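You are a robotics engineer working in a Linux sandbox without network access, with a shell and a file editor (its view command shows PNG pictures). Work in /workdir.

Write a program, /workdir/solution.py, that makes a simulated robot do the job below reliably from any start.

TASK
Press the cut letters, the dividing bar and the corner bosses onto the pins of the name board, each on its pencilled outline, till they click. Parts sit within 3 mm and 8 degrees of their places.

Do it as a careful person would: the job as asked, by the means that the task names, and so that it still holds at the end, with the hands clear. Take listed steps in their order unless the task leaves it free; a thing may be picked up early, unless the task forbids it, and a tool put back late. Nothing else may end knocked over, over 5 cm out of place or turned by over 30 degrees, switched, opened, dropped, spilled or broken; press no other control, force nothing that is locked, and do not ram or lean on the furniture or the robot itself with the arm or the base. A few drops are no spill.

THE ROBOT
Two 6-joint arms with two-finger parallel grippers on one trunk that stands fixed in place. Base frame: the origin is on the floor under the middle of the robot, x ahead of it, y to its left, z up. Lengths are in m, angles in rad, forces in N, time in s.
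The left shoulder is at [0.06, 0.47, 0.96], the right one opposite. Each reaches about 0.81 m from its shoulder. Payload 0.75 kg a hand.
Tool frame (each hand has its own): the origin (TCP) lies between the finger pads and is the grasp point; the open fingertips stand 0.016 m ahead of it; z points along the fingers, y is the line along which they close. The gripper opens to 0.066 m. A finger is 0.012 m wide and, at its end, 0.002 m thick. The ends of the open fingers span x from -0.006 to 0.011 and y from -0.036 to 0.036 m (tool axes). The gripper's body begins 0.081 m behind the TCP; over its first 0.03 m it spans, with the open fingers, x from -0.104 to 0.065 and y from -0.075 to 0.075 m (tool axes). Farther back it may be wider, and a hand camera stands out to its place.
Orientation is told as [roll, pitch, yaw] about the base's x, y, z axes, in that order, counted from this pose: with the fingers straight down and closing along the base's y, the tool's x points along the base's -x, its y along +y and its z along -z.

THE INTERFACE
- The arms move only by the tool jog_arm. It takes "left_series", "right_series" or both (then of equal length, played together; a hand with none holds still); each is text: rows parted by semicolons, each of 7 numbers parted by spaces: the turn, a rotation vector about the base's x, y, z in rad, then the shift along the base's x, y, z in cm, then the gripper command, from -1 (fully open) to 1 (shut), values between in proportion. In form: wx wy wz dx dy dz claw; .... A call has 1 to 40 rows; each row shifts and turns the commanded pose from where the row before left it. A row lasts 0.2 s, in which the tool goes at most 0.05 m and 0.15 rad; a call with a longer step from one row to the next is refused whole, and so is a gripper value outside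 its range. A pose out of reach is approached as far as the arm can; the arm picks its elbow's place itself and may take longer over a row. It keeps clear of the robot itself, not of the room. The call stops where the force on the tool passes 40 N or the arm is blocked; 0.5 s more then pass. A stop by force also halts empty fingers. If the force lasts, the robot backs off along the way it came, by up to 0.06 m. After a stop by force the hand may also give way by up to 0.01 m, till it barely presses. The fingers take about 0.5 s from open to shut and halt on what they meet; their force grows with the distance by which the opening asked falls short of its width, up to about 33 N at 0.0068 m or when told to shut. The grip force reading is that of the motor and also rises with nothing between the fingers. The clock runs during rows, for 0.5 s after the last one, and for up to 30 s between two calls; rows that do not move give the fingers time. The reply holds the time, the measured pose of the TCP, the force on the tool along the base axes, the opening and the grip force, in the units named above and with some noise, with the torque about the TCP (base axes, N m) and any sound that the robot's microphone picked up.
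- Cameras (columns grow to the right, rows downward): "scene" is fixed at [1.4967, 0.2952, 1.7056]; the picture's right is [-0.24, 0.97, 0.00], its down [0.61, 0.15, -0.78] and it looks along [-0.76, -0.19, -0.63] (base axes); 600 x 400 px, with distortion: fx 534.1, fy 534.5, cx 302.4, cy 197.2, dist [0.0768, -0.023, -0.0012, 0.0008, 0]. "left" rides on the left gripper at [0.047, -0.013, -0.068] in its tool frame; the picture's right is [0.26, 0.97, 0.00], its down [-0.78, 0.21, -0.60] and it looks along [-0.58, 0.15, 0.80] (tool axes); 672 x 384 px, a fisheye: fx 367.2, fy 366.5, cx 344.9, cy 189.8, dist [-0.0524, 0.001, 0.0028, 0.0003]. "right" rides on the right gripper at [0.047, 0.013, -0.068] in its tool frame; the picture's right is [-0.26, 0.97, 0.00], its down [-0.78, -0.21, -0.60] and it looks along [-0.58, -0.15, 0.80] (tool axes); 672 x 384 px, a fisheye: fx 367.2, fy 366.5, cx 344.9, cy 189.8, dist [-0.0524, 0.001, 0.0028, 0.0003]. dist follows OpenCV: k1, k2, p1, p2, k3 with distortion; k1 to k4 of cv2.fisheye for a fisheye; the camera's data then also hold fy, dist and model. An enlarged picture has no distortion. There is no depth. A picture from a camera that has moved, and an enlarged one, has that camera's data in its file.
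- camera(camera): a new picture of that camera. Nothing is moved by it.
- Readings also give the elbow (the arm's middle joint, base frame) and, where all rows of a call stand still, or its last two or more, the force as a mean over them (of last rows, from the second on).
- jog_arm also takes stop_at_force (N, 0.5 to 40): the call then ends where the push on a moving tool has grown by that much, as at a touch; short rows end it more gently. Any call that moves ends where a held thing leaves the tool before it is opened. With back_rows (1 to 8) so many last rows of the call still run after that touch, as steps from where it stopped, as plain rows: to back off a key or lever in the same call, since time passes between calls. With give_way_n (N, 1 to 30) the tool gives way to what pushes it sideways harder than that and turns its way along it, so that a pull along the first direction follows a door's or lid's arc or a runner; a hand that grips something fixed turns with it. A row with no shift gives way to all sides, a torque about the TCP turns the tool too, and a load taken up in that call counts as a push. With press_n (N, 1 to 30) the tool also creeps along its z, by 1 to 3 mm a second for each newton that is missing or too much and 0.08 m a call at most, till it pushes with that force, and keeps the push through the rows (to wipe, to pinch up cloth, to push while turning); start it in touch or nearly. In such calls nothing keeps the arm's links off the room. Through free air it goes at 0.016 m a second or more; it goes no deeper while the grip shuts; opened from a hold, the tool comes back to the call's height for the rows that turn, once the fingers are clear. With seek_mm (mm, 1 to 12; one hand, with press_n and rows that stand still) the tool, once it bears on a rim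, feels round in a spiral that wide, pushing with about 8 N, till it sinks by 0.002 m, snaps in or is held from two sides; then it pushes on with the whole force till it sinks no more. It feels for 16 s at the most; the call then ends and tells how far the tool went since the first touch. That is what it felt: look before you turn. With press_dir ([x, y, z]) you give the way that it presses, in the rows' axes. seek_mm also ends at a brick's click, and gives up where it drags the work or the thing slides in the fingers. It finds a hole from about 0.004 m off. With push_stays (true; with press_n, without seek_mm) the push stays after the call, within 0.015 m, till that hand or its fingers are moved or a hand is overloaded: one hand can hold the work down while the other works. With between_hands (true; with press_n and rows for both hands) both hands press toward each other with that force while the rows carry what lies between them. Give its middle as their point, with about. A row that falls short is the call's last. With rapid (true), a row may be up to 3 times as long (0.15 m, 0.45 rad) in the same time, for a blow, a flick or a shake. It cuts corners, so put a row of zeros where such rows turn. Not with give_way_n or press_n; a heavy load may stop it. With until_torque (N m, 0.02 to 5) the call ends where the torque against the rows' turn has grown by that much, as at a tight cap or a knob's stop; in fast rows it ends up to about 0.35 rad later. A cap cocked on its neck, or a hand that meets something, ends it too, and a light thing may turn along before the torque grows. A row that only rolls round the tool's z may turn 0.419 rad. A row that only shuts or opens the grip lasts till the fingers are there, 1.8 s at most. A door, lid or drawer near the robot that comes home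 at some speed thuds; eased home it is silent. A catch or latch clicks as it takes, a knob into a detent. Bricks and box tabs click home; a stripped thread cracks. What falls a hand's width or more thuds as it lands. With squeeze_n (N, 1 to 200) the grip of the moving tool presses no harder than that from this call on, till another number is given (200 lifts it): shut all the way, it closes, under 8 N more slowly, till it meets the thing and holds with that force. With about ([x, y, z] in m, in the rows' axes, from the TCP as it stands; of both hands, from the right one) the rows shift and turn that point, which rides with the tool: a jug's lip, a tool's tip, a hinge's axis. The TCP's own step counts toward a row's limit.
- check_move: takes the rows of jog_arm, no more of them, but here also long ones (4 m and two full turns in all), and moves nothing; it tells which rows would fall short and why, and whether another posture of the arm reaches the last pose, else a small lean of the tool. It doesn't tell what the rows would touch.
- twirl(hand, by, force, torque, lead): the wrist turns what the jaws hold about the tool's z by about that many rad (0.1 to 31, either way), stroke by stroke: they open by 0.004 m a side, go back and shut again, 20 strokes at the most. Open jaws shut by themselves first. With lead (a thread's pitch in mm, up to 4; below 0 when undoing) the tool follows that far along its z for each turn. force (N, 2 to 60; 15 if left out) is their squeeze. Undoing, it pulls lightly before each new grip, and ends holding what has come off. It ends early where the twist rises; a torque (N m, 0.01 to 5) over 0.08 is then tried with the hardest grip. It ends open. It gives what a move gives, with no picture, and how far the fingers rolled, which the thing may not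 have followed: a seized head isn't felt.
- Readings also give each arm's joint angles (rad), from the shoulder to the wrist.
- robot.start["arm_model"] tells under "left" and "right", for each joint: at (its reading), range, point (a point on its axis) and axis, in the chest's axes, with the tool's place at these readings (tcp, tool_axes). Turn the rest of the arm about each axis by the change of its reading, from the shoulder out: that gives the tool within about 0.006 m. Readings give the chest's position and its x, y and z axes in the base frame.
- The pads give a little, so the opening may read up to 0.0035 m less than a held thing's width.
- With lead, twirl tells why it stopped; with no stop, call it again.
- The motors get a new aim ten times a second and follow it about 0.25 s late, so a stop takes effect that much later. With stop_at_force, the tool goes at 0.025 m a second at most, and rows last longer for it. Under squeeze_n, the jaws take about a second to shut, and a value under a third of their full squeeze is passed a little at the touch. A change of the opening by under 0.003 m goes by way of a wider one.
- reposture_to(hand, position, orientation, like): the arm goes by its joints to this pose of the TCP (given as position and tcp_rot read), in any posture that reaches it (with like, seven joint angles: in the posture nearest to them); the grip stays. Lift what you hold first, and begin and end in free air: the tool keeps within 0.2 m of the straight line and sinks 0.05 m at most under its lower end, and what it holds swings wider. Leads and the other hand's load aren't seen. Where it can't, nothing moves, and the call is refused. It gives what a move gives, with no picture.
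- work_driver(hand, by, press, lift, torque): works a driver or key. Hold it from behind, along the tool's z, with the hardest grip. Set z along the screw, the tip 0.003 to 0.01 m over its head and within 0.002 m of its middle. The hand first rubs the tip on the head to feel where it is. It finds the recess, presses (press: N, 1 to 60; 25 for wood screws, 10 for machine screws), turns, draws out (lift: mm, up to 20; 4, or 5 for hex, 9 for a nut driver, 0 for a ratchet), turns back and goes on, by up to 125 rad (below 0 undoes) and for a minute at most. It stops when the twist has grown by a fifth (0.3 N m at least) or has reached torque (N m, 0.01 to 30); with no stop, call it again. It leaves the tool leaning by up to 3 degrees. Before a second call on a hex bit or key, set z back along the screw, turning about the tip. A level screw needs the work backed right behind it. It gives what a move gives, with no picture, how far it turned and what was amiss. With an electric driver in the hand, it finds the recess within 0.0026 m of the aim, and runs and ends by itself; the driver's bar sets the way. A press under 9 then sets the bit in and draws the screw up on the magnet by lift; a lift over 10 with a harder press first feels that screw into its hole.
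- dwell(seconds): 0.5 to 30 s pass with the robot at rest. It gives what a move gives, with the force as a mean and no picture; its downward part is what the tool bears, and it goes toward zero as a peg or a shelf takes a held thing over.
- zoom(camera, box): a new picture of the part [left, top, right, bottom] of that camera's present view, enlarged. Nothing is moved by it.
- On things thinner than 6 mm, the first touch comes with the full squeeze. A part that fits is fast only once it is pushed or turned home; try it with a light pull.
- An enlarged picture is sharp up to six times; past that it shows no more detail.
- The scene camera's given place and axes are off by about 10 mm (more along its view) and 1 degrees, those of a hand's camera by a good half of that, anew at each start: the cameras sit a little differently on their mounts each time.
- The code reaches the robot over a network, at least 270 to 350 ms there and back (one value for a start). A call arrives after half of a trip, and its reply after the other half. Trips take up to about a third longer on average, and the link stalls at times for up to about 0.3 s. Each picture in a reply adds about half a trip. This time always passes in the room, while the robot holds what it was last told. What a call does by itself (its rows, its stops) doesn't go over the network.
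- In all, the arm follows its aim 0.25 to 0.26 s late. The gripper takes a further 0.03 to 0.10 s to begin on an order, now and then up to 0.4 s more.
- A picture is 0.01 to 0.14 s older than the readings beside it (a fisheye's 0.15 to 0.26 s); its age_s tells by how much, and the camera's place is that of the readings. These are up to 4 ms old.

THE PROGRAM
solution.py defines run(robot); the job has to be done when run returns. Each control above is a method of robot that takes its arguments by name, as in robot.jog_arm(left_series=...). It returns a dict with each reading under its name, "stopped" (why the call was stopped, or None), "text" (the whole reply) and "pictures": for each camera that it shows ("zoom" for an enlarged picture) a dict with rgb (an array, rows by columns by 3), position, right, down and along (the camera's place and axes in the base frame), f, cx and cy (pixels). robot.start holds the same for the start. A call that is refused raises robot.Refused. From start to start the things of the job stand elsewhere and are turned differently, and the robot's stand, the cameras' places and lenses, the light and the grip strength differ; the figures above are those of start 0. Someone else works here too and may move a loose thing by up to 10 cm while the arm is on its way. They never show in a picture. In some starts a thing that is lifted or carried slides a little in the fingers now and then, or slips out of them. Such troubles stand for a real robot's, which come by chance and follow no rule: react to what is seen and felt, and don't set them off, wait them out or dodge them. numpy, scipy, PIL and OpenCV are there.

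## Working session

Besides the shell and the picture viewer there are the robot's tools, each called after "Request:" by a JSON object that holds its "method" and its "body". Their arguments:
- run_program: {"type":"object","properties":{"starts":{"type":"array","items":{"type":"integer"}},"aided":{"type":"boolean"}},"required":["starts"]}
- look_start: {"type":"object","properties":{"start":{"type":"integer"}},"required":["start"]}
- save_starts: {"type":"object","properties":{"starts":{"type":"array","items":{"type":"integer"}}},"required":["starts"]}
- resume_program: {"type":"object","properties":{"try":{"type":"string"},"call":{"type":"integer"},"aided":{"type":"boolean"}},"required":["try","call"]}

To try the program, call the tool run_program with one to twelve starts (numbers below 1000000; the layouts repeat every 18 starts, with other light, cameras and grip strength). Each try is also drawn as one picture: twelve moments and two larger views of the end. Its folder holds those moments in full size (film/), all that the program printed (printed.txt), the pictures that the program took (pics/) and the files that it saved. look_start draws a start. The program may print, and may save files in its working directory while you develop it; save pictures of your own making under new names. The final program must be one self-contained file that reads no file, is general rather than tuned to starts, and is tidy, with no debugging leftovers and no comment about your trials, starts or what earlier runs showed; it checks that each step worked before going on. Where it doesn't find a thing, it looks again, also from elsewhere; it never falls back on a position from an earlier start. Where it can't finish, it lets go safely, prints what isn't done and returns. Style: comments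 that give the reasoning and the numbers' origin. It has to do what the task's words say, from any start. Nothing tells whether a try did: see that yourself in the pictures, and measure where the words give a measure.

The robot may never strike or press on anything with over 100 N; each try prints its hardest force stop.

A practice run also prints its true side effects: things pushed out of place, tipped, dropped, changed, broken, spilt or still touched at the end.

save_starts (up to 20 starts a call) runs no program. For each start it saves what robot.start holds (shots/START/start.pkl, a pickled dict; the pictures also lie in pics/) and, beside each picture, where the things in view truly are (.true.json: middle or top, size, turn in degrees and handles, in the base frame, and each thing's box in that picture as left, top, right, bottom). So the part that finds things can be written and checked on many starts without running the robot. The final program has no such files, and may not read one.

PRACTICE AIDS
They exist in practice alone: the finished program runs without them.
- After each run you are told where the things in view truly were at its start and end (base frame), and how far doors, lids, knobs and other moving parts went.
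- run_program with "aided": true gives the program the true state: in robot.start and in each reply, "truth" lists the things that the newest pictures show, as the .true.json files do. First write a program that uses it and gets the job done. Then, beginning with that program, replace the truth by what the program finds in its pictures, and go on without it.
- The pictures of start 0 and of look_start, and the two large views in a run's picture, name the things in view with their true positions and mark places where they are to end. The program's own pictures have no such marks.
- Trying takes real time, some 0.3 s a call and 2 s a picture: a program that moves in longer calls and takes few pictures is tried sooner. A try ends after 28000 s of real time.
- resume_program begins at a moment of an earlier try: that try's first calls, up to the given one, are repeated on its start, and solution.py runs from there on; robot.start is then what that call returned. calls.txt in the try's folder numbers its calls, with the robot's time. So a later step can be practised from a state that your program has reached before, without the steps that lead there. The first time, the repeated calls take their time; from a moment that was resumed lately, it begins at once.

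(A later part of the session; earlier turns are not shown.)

Request:
{"method": "run_program", "body": {"starts": [46]}}

```text
start 46: the program ran to its end; ended at 59 s after 29 calls; force stops 0; side effects: none; picture: runs/024_start46/film.png
truly, at the start (base frame, m): name board middle [0.451, 0.17, 0.75], turned -93.0 degrees; cut letter middle [0.54, -0.31, 0.746], turned 149.0 degrees; cut letter middle [0.525, 0.56, 0.746], turned -177.0 degrees; cut letter middle [0.47, -0.13, 0.746], turned 79.0 degrees; cut letter middle [0.486, -0.055, 0.746], turned -83.0 degrees; cut letter middle [0.629, 0.035, 0.746], turned 115.0 degrees; cut letter middle [0.624, 0.329, 0.747], turned -142.0 degrees; cut letter middle [0.585, 0.404, 0.746], turned 2.0 degrees; cut letter middle [0.408, 0.427, 0.746], turned -11.0 degrees; dividing bar middle [0.47, -0.239, 0.746], turned -3.0 degrees; corner boss middle [0.569, -0.101, 0.748], turned 59.0 degrees; corner boss middle [0.394, -0.042, 0.748], turned 106.0 degrees; corner boss middle [0.384, 0.512, 0.748], turned -74.0 degrees; corner boss middle [0.458, 0.467, 0.748], turned -114.0 degrees; clip jaw middle [0.62, 0.487, 0.754], turned to -0.0 degrees (shut 0.0, open 40.0); binder clip middle [0.625, 0.485, 0.748], turned 160.0 degrees
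truly, at the end (base frame, m): name board middle [0.451, 0.17, 0.75], turned -93.0 degrees; cut letter middle [0.54, -0.31, 0.746], turned 149.0 degrees; cut letter middle [0.525, 0.56, 0.746], turned -177.0 degrees; cut letter middle [0.47, -0.13, 0.746], turned 79.0 degrees; cut letter middle [0.486, -0.055, 0.746], turned -83.0 degrees; cut letter middle [0.629, 0.035, 0.746], turned 115.0 degrees; cut letter middle [0.624, 0.329, 0.747], turned -142.0 degrees; cut letter middle [0.585, 0.404, 0.746], turned 2.0 degrees; cut letter middle [0.408, 0.427, 0.746], turned -11.0 degrees; dividing bar middle [0.47, -0.239, 0.746], turned -3.0 degrees; corner boss middle [0.569, -0.101, 0.748], turned 59.0 degrees; corner boss middle [0.394, -0.042, 0.748], turned 106.0 degrees; corner boss middle [0.384, 0.512, 0.748], turned -74.0 degrees; corner boss middle [0.458, 0.467, 0.748], turned -114.0 degrees
truly, parts that move: clip jaw turns from 0 (shut) to 40 (open) degrees: -0 at the start, -0 to -0 on the way, -0 at the end
there q [0.513 1.109 0.688 0.678 0.764 2.056] lag [ 4. 17.  7. -2.  0. -1.] z 0.836 F [-9.7  4.   2. ] []
1.120 q [0.503 1.127 0.691 0.686 0.758 2.046] lag [  2.   2.  15.   4.  -4. -10.] z 0.823 F [ 1.7 -0.9  2.1] []
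1.132 q [0.502 1.135 0.698 0.686 0.755 2.047] lag [ 1. -1. 22.  4. -8. -9.] z 0.814 F [ 0.6 -0.4  1.9] []
1.144 q [0.502 1.148 0.703 0.684 0.755 2.045] lag [  2.   0.  27.   2.  -8. -11.] z 0.803 F [-9.   4.1  2.7] []
1.156 q [0.502 1.164 0.702 0.685 0.757 2.043] lag [  2.   4.  26.   3.  -6. -13.] z 0.793 F [-14.1   6.6   2.6] []
1.168 q [0.502 1.171 0.7   0.685 0.755 2.048] lag [ 1. -2. 24.  3. -8. -8.] z 0.789 F [-9.1  5.3  3.7] []
1.180 q [0.502 1.173 0.696 0.691 0.754 2.04 ] lag [  1. -11.  20.   9.  -9. -16.] z 0.790 F [-0.6  0.1  4.3] []
1.192 q [0.502 1.172 0.695 0.688 0.759 2.046] lag [  2. -25.  19.   6.  -4. -10.] z 0.790 F [-16.    8.9   7.4] []
1.204 q [0.502 1.171 0.69  0.683 0.762 2.052] lag [  1. -37.  14.   1.  -1.  -4.] z 0.792 F [-18.7  10.    9.4] []
1.216 q [0.502 1.173 0.702 0.684 0.754 2.048] lag [  1. -47.  26.   2.  -9.  -8.] z 0.787 F [-24.3  12.9  10.6] []
there q [0.949 1.091 0.552 0.674 0.756 2.061] lag [ 1. 22.  7. -5. -2.  2.] z 0.907 F [ 3.1 -3.8  1.3] []
1.120 q [0.949 1.12  0.561 0.688 0.756 2.045] lag [  0.   4.  18.   8.  -7. -12.] z 0.883 F [-0.4  2.   1.8] []
1.132 q [0.95  1.136 0.562 0.684 0.761 2.047] lag [ 0.  8. 19.  4. -2. -9.] z 0.870 F [-9.3 12.   1.2] []
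1.144 q [0.95  1.141 0.568 0.685 0.759 2.043] lag [  0.   1.  25.   5.  -4. -13.] z 0.864 F [-5.6  7.1  2.4] []
1.156 q [0.95  1.159 0.565 0.684 0.757 2.047] lag [ 0.  7. 22.  4. -6. -9.] z 0.852 F [-9.7 12.   1.7] []
1.168 q [0.95  1.162 0.557 0.679 0.764 2.051] lag [ 0. -2. 13. -1.  1. -5.] z 0.853 F [-11.5  14.4   4.3] []
1.180 q [0.949 1.165 0.562 0.69  0.761 2.041] lag [ -0. -12.  19.  10.  -3. -15.] z 0.850 F [-3.4  4.3  4.5] []
1.192 q [0.949 1.166 0.569 0.684 0.756 2.046] lag [ -1. -22.  26.   4.  -8. -11.] z 0.845 F [-6.7  8.7  5. ] []
1.204 q [0.949 1.166 0.568 0.687 0.76  2.045] lag [ -1. -35.  25.   7.  -4. -11.] z 0.846 F [-9.1 11.1  6.6] []
1.216 q [0.949 1.165 0.571 0.687 0.756 2.041] lag [ -1. -48.  28.   7.  -7. -15.] z 0.846 F [-21.   28.1   9.5] []
```

```bash
cd /workdir/dev; ls; wc -l src/*; cat src/70_planning.py
```

```text
T6.pkl
TR.pkl
b1.py
b2.py
b3.py
b4.py
bf.pkl
bo1.py
bo2.py
bo3.py
build.py
c1.py
dr.py
e1.py
e2.py
e20.py
e21.py
e22.py
e3.py
e4.py
ed.py
fing.pkl
gen_drawing.py
kin.py
letters.txt
lint.py
m1.py
m2.py
m3.py
m4.py
maps
mb.py
model1.pkl
out.sh
ov.sh
p1.py
p2.py
p3.py
p5.py
p6.py
pins.pkl
q1.py
q2.py
q3.py
q4.py
q5.py
r1.py
s1.py
s2.py
s3.py
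s4.py
show.py
sol.py
src_019
t1.py
t2.py
t3.py
t4.py
t5.py
t6.py
t7.py
tex.npy
views.pkl
vz.py
x1.py
x2.py
x3.py
x4.py
x5.py
x6.py
x7.py
x_bar.py
x_base.py
x_debug.py
x_probe.pywc: 'src/*': No such file or directory
cat: src/70_planning.py: No such file or directory
```

```bash
cd /workdir/dev; cat src/40_arm.py
```

```text
cat: src/40_arm.py: No such file or directory
```

```bash
cd /workdir; ls; wc -l src/*; cat src/70_planning.py
```

```text
dev
pics
runs
shots
solution.py
src
start0
v
   106 src/10_frames.py
   306 src/20_shapes.py
   196 src/20_shapes.py.in
   187 src/30_vision.py
    72 src/33_map.py
   224 src/35_finding.py
   224 src/40_arm.py
    97 src/50_survey.py
    86 src/60_grips.py
   205 src/70_planning.py
   398 src/80_hand.py
   268 src/90_job.py
  2369 total
# ---------------------------------------------------------------------------------------------
# Planning. A part is held the same way from where it lies to where it goes. Where no grip suits
# both ends, or one arm can't reach both, it is laid down on the way and taken up anew.
# ---------------------------------------------------------------------------------------------

# Costs are in points: 1 is a slight drawback, and a plan above NO_GOOD isn't tried.
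SHUN_COST, NEAR_COST, RELAY_COST, HIT_COST, NO_GOOD = 1.0, 3.0, 5.0, 40.0, 150.0
ROOM_TO_TAKE, ROOM_TO_LEAVE = 12 * MM, 5 * MM       # how much wider than a part the fingers open


def posture_cost(joints, fine):
    """Near a straight elbow or wrist, the joints' jitter grows to more than a pin hole forgives."""
    _, shoulder, elbow, roll, pitch, twist = np.moveaxis(joints, -1, 0)
    cost = ((np.maximum((1.15 if fine else 0.85) - elbow, 0) / 0.17) ** 2
            + (np.maximum((0.7 if fine else 0.5) - pitch, 0) / 0.15) ** 2
            + np.maximum(np.abs(twist) - 2.6, 0) * 2 + 0.05 * np.abs(twist))
    within = ((elbow > 0.5) & (elbow < 2.9) & (pitch > 0.3) & (pitch < 2.05) & (np.abs(roll) < 2.2)
              & (np.abs(twist) < 2.87) & (shoulder > -1.6))
    return np.where(within, cost, np.inf)


class Leg:
    """One carry: the part is gripped at start @ grip and let go at board @ goal @ grip.

    `place` is the index in PLACES where the goal is one, and None at a stop on the way.
    """

    def __init__(self, cost, arm, part, index, start, goal, place):
        self.cost, self.arm, self.part = cost, arm, part
        self.start, self.goal, self.place = start, goal, place
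        self.grip, self.width = GRIPS[part.shape].poses[index], GRIPS[part.shape].widths[index]


class Bench:
    """What lies where, and how a part can be brought to its place."""

    def __init__(self, survey, arms):
        self.survey, self.arms = survey, arms
        self.loose, self.seated = [], {}        # parts in the room; parts by their index in PLACES
        self.failed = []                        # legs that went wrong; the like of them is shunned
        self.clutter = np.zeros(MAP_SIZE, np.float32)
        self.table_top = np.zeros(MAP_SIZE, np.float32)     # 1 between things seen lying on it

    def free_places(self, shape):
        return [index for index, place in enumerate(PLACES) if place[0] is shape and index not in self.seated]

    def seated_parts(self):
        return [Part(part.shape, self.survey.board() @ part.pose) for part in self.seated.values()]

    def obstacles(self):
        """The height over the table of what has nothing to do with the job."""
        raster = self.clutter.copy()
        raster[:round((BEAM_FRONT - BENCH_LOW[0]) / MM)] = BEAM_TOP - self.survey.table()
        return raster

    def heights(self, without=None):
        """The height of all things over the table, but for one part."""
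        raster, board = self.obstacles(), self.survey.board()
        paint(raster, [board_outline(board)], BOARD_THICKNESS)
        for pin in carry(board, PINS):
            paint(raster, [pin[:2] + ellipse(PIN_RADIUS, PIN_RADIUS, 8)], BOARD_THICKNESS + PIN_HEIGHT)
        for part in self.seated_parts() + self.loose:
            if part is not without:
                top = carry(part.pose, part.shape.corners)[:, 2].max() - self.survey.table()
                paint(raster, part.outlines()[:1], top)
        return raster

    def supports(self):
        """The height of what a part may be laid on: the table, the board and seated letters."""
        raster = self.table_top - 1
        paint(raster, [board_outline(self.survey.board())], BOARD_THICKNESS)
        for part in self.seated_parts():
            if part.shape.kind == RED:
                paint(raster, part.outlines(), BOARD_THICKNESS + PART_HEIGHT)
        return -widened(-raster, 2 * MM)

    def hub(self, arm):
        """The spot closest to the arm that is 25 mm inside the known table top."""
        spots = grid_points(5 * MM, 0.0)
        spots = spots[lookup(widened(1 - self.table_top, 25 * MM), spots) == 0]
        return spots[np.linalg.norm(spots - SHOULDER[arm.name], axis=1).argmin()]

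    def grip_costs(self, arm, shape, pose, layers, room, fine=False):
        """The cost and the wrist roll of holding a part at this pose, by turn of the part and by grip."""
        grips = GRIPS[shape]
        tools = (pose @ frame(about(2, np.array(shape.turns))))[:, None] @ grips.poses
        joints = self.survey.joints_for(arm, tools)
        costs = posture_cost(joints, fine)
        possible = np.isfinite(costs)
        if layers and possible.any():
            widths = np.broadcast_to(grips.widths, costs.shape)[possible]
            fingers = finger_sweep(widths + ROOM_TO_LEAVE, room - ROOM_TO_LEAVE)
            points = np.concatenate([carry_all(tools[possible], fingers),
                                     carry_all(tools[possible], BODY_POINTS) - 8 * MM * UP], 1)
            for layer, cost in zip(layers, (HIT_COST, NEAR_COST)):
                sunk = (lookup(layer, points) + self.survey.table() - points[..., 2]).max(1)
                costs[possible] += cost * ramp(sunk, -MM, 3 * MM)
        return costs, joints[..., 5]

    def relay_spots(self, shape, heights):
        """Poses at which the part would lie level, firmly and clear of other things, and their costs."""
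        spots = grid_points(15 * MM, 0.0)
        reach = [np.linalg.norm((spots - shoulder)[..., :2], axis=-1) for shoulder in SHOULDER.values()]
        sparse = (np.indices(spots.shape[:2]) % 3 == 0).all(0)
        spots = spots[(lookup(self.table_top, spots) > 0)
                      & ((np.max(reach, 0) < 0.71) | sparse & (np.min(reach, 0) < 0.6))]
        yaws = np.arange(0, 2 * np.pi / len(shape.turns), min(10 * MM / shape.radius, 20 * DEG))
        poses = frame(about(2, yaws), spots[:, None]).reshape(-1, 4, 4)
        points = carry_all(poses, shape.underside)
        under, nearby = (lookup(widened(heights, room), points).max(1) for room in (4 * MM, 10 * MM))
        borne = np.abs(lookup(self.supports(), points) - under[:, None]) < 0.5 * MM
        # It lies firmly if, whichever way it might tip, it is borne well beyond its middle.
        outwards = (shape.underside - shape.underside.mean(0))[:, :2] @ ellipse(1, 1, 12).T
        firm = np.all([(borne & (beyond > 0.4 * beyond.max())).any(1) for beyond in outwards.T], 0)
        on_letters = under > BOARD_THICKNESS + MM       # where a letter is hard to make out
        costs = 1.0 * (under > 0) + (nearby > under + MM) + on_letters * (15 if shape.kind == RED else 2)
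        for leg in self.failed:
            near = np.linalg.norm((poses - self.survey.board() @ leg.goal)[:, :2, 3], axis=1) < 25 * MM
            costs += SHUN_COST * near * (leg.part.shape is shape)
        return shifted(poses, np.outer(self.survey.table() + under, UP))[firm], costs[firm]

    def plan(self, part, with_relays):
        """The first leg of the cheapest way to a place of this part, and how soon it should go.

        Where both arms reach is mostly on the board, so parts that change hands go while it is empty.
        """
        shape, flaws, heights = part.shape, GRIPS[part.shape].flaws, self.heights(part)
        layers = [widened(heights, MM), widened(heights, 4 * MM)]
        places, board = self.free_places(shape), self.survey.board()
        spots, spot_costs = self.relay_spots(shape, heights) if with_relays else ([], [])

        def table(poses, room, fine=False):
            """Costs by pose, arm and grip."""
            return np.array([[self.grip_costs(arm, shape, pose, layers, room, fine)[0].min(0) for arm in self.arms]
                             for pose in poses], np.float32)

        homes = [board @ PLACES[place][1] for place in places]
        taking, ending = table([part.pose], ROOM_TO_TAKE), table(homes, ROOM_TO_LEAVE, True)
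        for leg in self.failed:
            if leg.part.shape is shape:
                alike = (GRIPS[shape].poses[:, :3, 1] @ leg.grip[:3, 1] > 0.97) & (
                    np.linalg.norm((GRIPS[shape].poses - leg.grip)[:, :3, 3], axis=1) < 2.5 * MM)
                taking[0, self.arms.index(leg.arm)] += SHUN_COST * alike
        ending = onward = ending + flaws
        if len(spots):
            passing = table(spots, ROOM_TO_TAKE)
            for _ in range(2):      # each round allows one more stop on the way
                rest = (passing + onward.min(0)).min((1, 2)) + spot_costs + RELAY_COST
                onward = np.concatenate([ending, passing + rest[:, None, None] + flaws / 2])
        total = taking + onward
        goal, arm, index = best = np.unravel_index(total.argmin(), total.shape)
        place, end = places[goal] if goal < len(places) else None, [*homes, *spots][goal]
        # A part that looks the same when turned is taken and put so that the wrist rolls little.
        (first, first_roll), (last, last_roll) = (
            np.array(self.grip_costs(self.arms[arm], shape, *where))[..., index] for where in (
                (part.pose, layers, ROOM_TO_TAKE),
                (end, layers, ROOM_TO_TAKE) if place is None else (end, layers, ROOM_TO_LEAVE, True)))
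        pairs = first[:, None] + last + 0.4 * np.abs(first_roll[:, None] - last_roll)
        start, end = (pose @ level(0, 0, 0, shape.turns[turn]) for pose, turn in zip(
            (part.pose, inverse(board) @ end), np.unravel_index(pairs.argmin(), pairs.shape)))
        one_arm = (taking.min((0, 2)) + ending.min((0, 2))).min()
        changes_hands = one_arm > taking.min() + ending.min() + RELAY_COST
        rank = (not over_board(board, part.pose[:3, 3]), not changes_hands, ending.min() + min(total[best], 3))
        return Leg(total[best], self.arms[arm], part, index, start, end, place), rank

    def next_leg(self, parts):
        legs = []
        for leg, _ in sorted((self.plan(part, False) for part in parts), key=lambda plan: plan[1]):
            legs.append(leg if leg.cost < RELAY_COST else self.plan(leg.part, True)[0])
            if legs[-1].cost < HIT_COST:
                break
        return min(legs, key=lambda leg: leg.cost)

    def reach_cost(self, board, places):
        """How awkward the postures at these places are, with the board like this."""
        return sum(min(NO_GOOD / 4, *((self.grip_costs(arm, shape, board @ home, None, 0, True)[0]
                                       + GRIPS[shape].flaws).min() for arm in self.arms))
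                   for shape, home in places)

    def best_slide(self, places, slid, handle):
        """A shift of the board that brings these places within easy reach, or None.

        It is put no more than 33 mm from where it lay, and 23 mm towards the table's edge. Pressing
        makes it creep on by a millimetre a part, so from 37 mm it is drawn back. The line of the
        pull at the handle must pass near the board's middle, or it would turn.
        """
        board, others = self.survey.board(), self.clutter.copy()
        for part in self.loose:
            paint(others, [hull_of(carry(part.pose, part.shape.corners))], 1)
        others, rim = widened(others, 8 * MM), trace([BOARD_CORNERS], 5 * MM)[:, :3]
        aims = [np.array([x, y, 0]) * MM for x, y in ((-23, 0), (-23, 23), (-23, -23), (-14, 30), (-14, -30),
                                                      (-23, 12), (-23, -12))]
        best, least = None, self.reach_cost(board, places) - 2
        if np.linalg.norm(slid) > 37 * MM:
            best = 31 * MM * unit(slid) - slid
            least = self.reach_cost(shifted(board, best), places) - 2
        for shift in aims - slid:
            blocked = any(lookup(others, carry(shifted(board, share * shift), rim)).any() for share in (0.5, 1))
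            if least > 0 and not blocked and abs(np.cross(handle - board[:3, 3], shift)[2]) < 60 * MM * 33 * MM:
                cost = self.reach_cost(shifted(board, shift), places)
                if cost < least:
                    best, least = shift, cost
        return best
```

```bash
cd /workdir; cat src/40_arm.py
```

```text
# ---------------------------------------------------------------------------------------------
# The arms. Lengths and ranges are those of robot.start["arm_model"]. The six joints are waist,
# shoulder, elbow, forearm roll, wrist pitch and wrist roll.
# ---------------------------------------------------------------------------------------------

SENSE = {'left': -1.0, 'right': 1.0}
SHOULDER = {'left': np.array([0.06, 0.47, 0.96]), 'right': np.array([0.06, -0.47, 0.96])}
UPPER_ARM, UPPER_BEND = np.hypot(0.3, 0.05955), np.arctan2(0.05955, 0.3)
FOREARM, HAND = 0.3, 0.1997
LOWEST = np.array([-3.05, -1.81, 0.4, -3.05, -1.83, -3.05])     # the elbow stays short of straight
HIGHEST = np.array([3.05, 1.22, 3.1, 3.05, 2.19, 3.05])
WRIST_REACH = 0.575     # from the shoulder, with the elbow still 25 degrees from straight
FULL_OPENING = 66 * MM
BEAM_FRONT, BEAM_TOP = 0.195, 0.845     # the robot's own cross-beam, with 12 mm to spare

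# Corners of the hand in the tool frame: fingertips, body, and the bracket that stands out behind.
HAND_CORNERS = np.array([(x, side * y, z) for side in (-1, 1) for x, y, z in (
    (-6, 36, 16), (8, 36, 16), (65, 75, -81), (-35, 75, -81), (-104, 40, -102))]) * MM


def forward(name, joints):
    """The tool's pose at these joint angles."""
    waist, shoulder, elbow, roll, pitch, twist = np.moveaxis(joints, -1, 0)
    sense = SENSE[name]
    plane = about(2, sense * waist)
    forearm = plane @ about(1, shoulder + elbow)
    tool = forearm @ about(2, sense * roll) @ about(1, pitch) @ about(2, sense * twist)
    return frame(tool, SHOULDER[name] + (plane @ about(1, shoulder + UPPER_BEND))[..., 2]
                 * UPPER_ARM + forearm[..., 2] * FOREARM + tool[..., 2] * HAND)


def backward(name, pose):
    """Joint angles for a pose of the tool. Out of reach, the elbow comes out below its range."""
    sense = SENSE[name]
    x, y, z = np.moveaxis(pose[..., :3, 3] - pose[..., :3, 2] * HAND - SHOULDER[name], -1, 0)
    bend = np.arccos(np.clip((x * x + y * y + z * z - UPPER_ARM ** 2 - FOREARM ** 2)
                             / (2 * UPPER_ARM * FOREARM), -1, 1))
    upper = np.arctan2(np.hypot(x, y), z) - np.arctan2(FOREARM * np.sin(bend),
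                                                       UPPER_ARM + FOREARM * np.cos(bend))
    bearing = np.arctan2(y, x)
    wrist = about(1, -upper - bend) @ about(2, -bearing) @ pose[..., :3, :3]
    return np.stack([sense * bearing, upper - UPPER_BEND, bend + UPPER_BEND,
                     sense * np.arctan2(wrist[..., 1, 2], wrist[..., 0, 2]),
                     np.arccos(np.clip(wrist[..., 2, 2], -1, 1)),
                     sense * np.arctan2(wrist[..., 2, 1], -wrist[..., 2, 0])], -1)


def leaning(heading, lean):
    """Fingers down and leaning towards the heading, with the camera on the upper side.

    The camera is mounted 35 degrees off the fingers, so at that lean it looks straight down.
    """
    return about(2, heading) @ about(1, np.pi - np.asarray(lean)) @ about(2, np.pi)


def swing(name, start, end, middle, hub):
    """Tool poses that keep a part level, and its middle (tool frame) over the table, in case it slips.

    The hand turns about the upright only, and never through pointing straight out, where the wrist
    roll ends. Pointing back it reaches less far, so there the straight way bends towards the hub, a
    spot on the table close to the arm. Only if that isn't enough is the hand set more upright.
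    """
    ends = shifted(np.array([start, end]) @ frame(position=middle), -SHOULDER[name])
    bearings = np.arctan2(ends[:, 1, 3], ends[:, 0, 3])
    sideways = (np.arctan2(ends[:, 0, 1], -ends[:, 1, 1]) - bearings) % (2 * np.pi)
    rest = turn_of(start[:3, :3].T @ about(2, -np.diff(sideways + bearings)[0]) @ end[:3, :3])
    shares = np.linspace(0, 1, 150)
    line = np.linspace(*ends[:, :3, 3], len(shares))
    spots = line + shares[:, None, None] * (hub - SHOULDER[name] - line) * (1, 1, 0)
    headings = np.arctan2(spots[..., 1], spots[..., 0]) + np.interp(shares, (0, 1), sideways)
    rotation = about(2, headings - headings[0, 0]) @ start[:3, :3] @ turned(np.outer(shares, rest))
    wrist = (spots - rotation @ (middle + HAND * UP)) * (1, 1, 0)
    radius = np.linalg.norm(wrist, axis=-1)
    excess = np.maximum(radius - radius[0, [0, -1]].max(initial=WRIST_REACH), 0)
    best = excess.argmin(0), np.arange(len(shares))
    upright = turned(np.cross(unit(wrist[best]), UP) * excess[best][:, None] / (0.9 * HAND))
    poses = frame(upright @ rotation[best], SHOULDER[name] + spots[best]) @ frame(position=-middle)
    # A row is 20 mm long or turns by 0.08 rad.
    rows = np.cumsum(np.maximum(np.linalg.norm(np.diff(poses[:, :3, 3], axis=0), axis=1) / 0.02,
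                                np.abs(wrap(np.diff(yaw_of(poses)))) / 0.08))
    return poses[np.unique(np.r_[0, np.flatnonzero(np.diff(np.floor(rows))) + 1, len(rows)])]


def parking(name, eye):
    """Folded up beside the shoulder, and turned inwards if it would hide the bench from this eye."""
    joints = np.array([(waist, -0.55, 2.0, 0, 1.6, 0) for waist in (0, 0.5, 1.0, 1.3, 1.6)])
    rays = carry_all(forward(name, joints), HAND_CORNERS) - eye
    behind = eye + rays * (BEAM_TOP - 0.1 - eye[2]) / np.minimum(rays[..., 2:], -MM)
    hidden = (behind[..., 0] > BEAM_FRONT + 0.13) & (np.abs(behind[..., 1]) < 0.75)
    return joints[hidden.sum(1).argmin()]


class Trouble(Exception):
    """A step didn't work out; the text says what was seen or felt."""


class Arm:
    """One arm, moved by its joints so that each joint's friction can be made up for.

    A joint stays put until the command leads it by enough. SLACK is half the width of that dead
    band; `sag`, its middle, is learnt from where the joints come to rest.
    """
    SLACK = np.array([2, 20, 5, 3, 4, 3]) * 1e-3
    CLOSE = np.array([1.2, 2, 3, 6, 5, 8]) * 1e-3       # each moves the tool by about 1 mm or less
    STIFFNESS = np.array([80, 230, 200, 12, 60, 5.0])   # N m / rad, from each joint's give under load

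    def __init__(self, robot, name):
        self.robot, self.name = robot, name
        self.claw, self.clicks, self.pops = -1.0, 0, []
        self.parked = parking(name, np.array(robot.start['pictures']['scene']['position']))
        self.read(robot.start)
        self.command, self.aim = self.told, self.joints
        self.sag = np.array([0, 0.024, 0, 0, 0, 0])
        self.mount = inverse(self.told) @ camera_pose(robot.start['pictures'][name])

    def read(self, reply):
        self.reply = reply
        self.opening = reply[self.name + '_grip_width']
        self.force = np.array(reply[self.name + '_force'])
        self.joints = np.delete(reply[self.name + '_joint angles'], 2)
        roll, pitch, yaw = reply[self.name + '_tcp_rot']
        self.refine(frame(about(2, yaw) @ about(1, pitch) @ about(0, roll) @ about(1, np.pi),
                          reply[self.name + '_position']))
        self.listen(reply)

    def listen(self, reply):
        """A part snaps as it catches on its pins, and pops if it is prised loose again."""
        heard = str(reply.get('heard'))
        self.clicks += heard.count('snap') + heard.count('click') - heard.count('pop')
        self.pops += [self.told[:3, 3]] * heard.count('pop')

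    def refine(self, told):
        """The joint angles come in steps of 0.1 degree, the tool's pose to 1 mrad and 0.1 mm."""
        pose, noise = forward(self.name, self.joints), np.repeat([1e-3, 0.1 * MM], 3)
        slope = np.array([change_between(pose, near) / 1e-5 / noise
                          for near in forward(self.name, self.joints + 1e-5 * np.eye(6))])
        self.told = told
        self.joints = self.joints + np.linalg.solve(slope @ slope.T + np.eye(6) / 1.5e-3 ** 2,
                                                    slope @ (change_between(pose, told) / noise))

    def play(self, aims):
        """Send the arm through these commanded joint angles, a row or more for each."""
        rows, command, before = [], self.command, self.aim
        for aim in np.clip(aims, LOWEST, HIGHEST):
            step = change_between(command, forward(self.name, aim))
            pieces = int(max(np.linalg.norm(step[:3]) / 0.14, np.linalg.norm(step[3:]) / 0.045)) + 1
            for piece in range(1, pieces + 1):
                joints = before + (aim - before) * piece / pieces
                pose = forward(self.name, joints)
                numbers = np.r_[turn_of(pose[:3, :3] @ command[:3, :3].T),
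                                (pose[:3, 3] - command[:3, 3]) * 100, self.claw]
                rows.append((' '.join(f'{n:.6f}' for n in numbers), pose, joints))
                command = pose
            before = aim
        for first in range(0, len(rows), 40):
            batch = rows[first:first + 40]
            series = {self.name + '_series': '; '.join(row[0] for row in batch)}
            self.read(self.robot.jog_arm(**series))
            _, self.command, self.aim = batch[-1]
            why = self.reply['stopped'] or any('out of reach' in key for key in self.reply) and 'it fell short'
            if why:
                self.take_up_again()
                raise Trouble(f'the {self.name} arm stopped: {why}')

    def take_up_again(self):
        """A call that is cut short leaves the command at an unknown pose, so set a known one."""
        for lift in (0, 0.03, 0.1):     # higher up, if the robot finds itself in the way
            self.aim = self.joints - self.sag - (0, lift, 0, 0, 0, 0)
            self.command = forward(self.name, self.aim)
            angles = Rotation.from_matrix(self.command[:3, :3] @ about(1, np.pi)).as_euler('xyz')
            with contextlib.suppress(self.robot.Refused):
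                return self.read(self.robot.reposture_to(
                    hand=self.name, position=self.command[:3, 3].tolist(), orientation=angles.tolist(),
                    like=np.insert(self.aim, 2, 0).tolist()))
        self.command, self.aim = self.told, self.joints

    def follow(self, path):
        """Go through these joint angles, each joint led by its slack in the way that it turns."""
        start, path = self.joints, np.array(path)
        way = np.diff(np.vstack([start, path]), axis=0)
        turning = np.abs(path - start).max(0) > 0.5 * self.CLOSE
        lead = np.sign(way) * self.SLACK - self.sag
        aims = np.where(turning, np.vstack([start + lead[0], path + lead]), self.aim)
        self.play(np.vstack([aims, aims[-1:]]))

        lag = (self.joints - self.aim) - (self.sag - np.sign(way[-1]) * self.SLACK)
        self.sag = self.sag + 0.8 * lag * turning

    def glide(self, joints, pace=15 * MM):
        """Go straight to nearby joint angles; `pace` is the length of a row."""
        step = change_between(forward(self.name, self.joints), forward(self.name, joints))
        count = int(max(np.linalg.norm(step[3:]), np.linalg.norm(step[:3]) * HAND) / pace) + 1
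        self.follow(np.linspace(self.joints, joints, count + 1)[1:])

    def settle(self, joints, tries=4):
        """Glide there again and again, till the joints read right."""
        for _ in range(tries):
            off = np.abs(joints - self.joints) > self.CLOSE
            if not off.any():
                return
            self.glide(np.where(off, joints, self.joints))

    def route(self, joints):
        count = int((np.abs(joints - self.joints) / [0.07, 0.07, 0.09, 0.14, 0.14, 0.14]).max()) + 2
        return np.linspace(self.joints, joints, count)

    def travel(self, joints, floor):
        """Go there by the joints, with the shoulder raised wherever the hand is under the floor."""
        path = self.route(joints)
        for _ in range(3):
            corners = carry_all(forward(self.name, path), HAND_CORNERS)
            radius = np.linalg.norm((corners - SHOULDER[self.name])[..., :2], axis=-1)
            path[:, 1] -= (np.maximum(floor - corners[..., 2], 0) / (radius + 0.05)).max(1)
        self.follow(np.vstack([path[:1], path, path[-1:], joints]))

    def set_opening(self, opening):
        """The fingers go to this opening with the next move."""
        self.claw = float(np.clip(1 - 2 * opening / FULL_OPENING, -1, 1))

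    def open_to(self, opening):
        self.set_opening(opening)
        self.play([self.aim])
```

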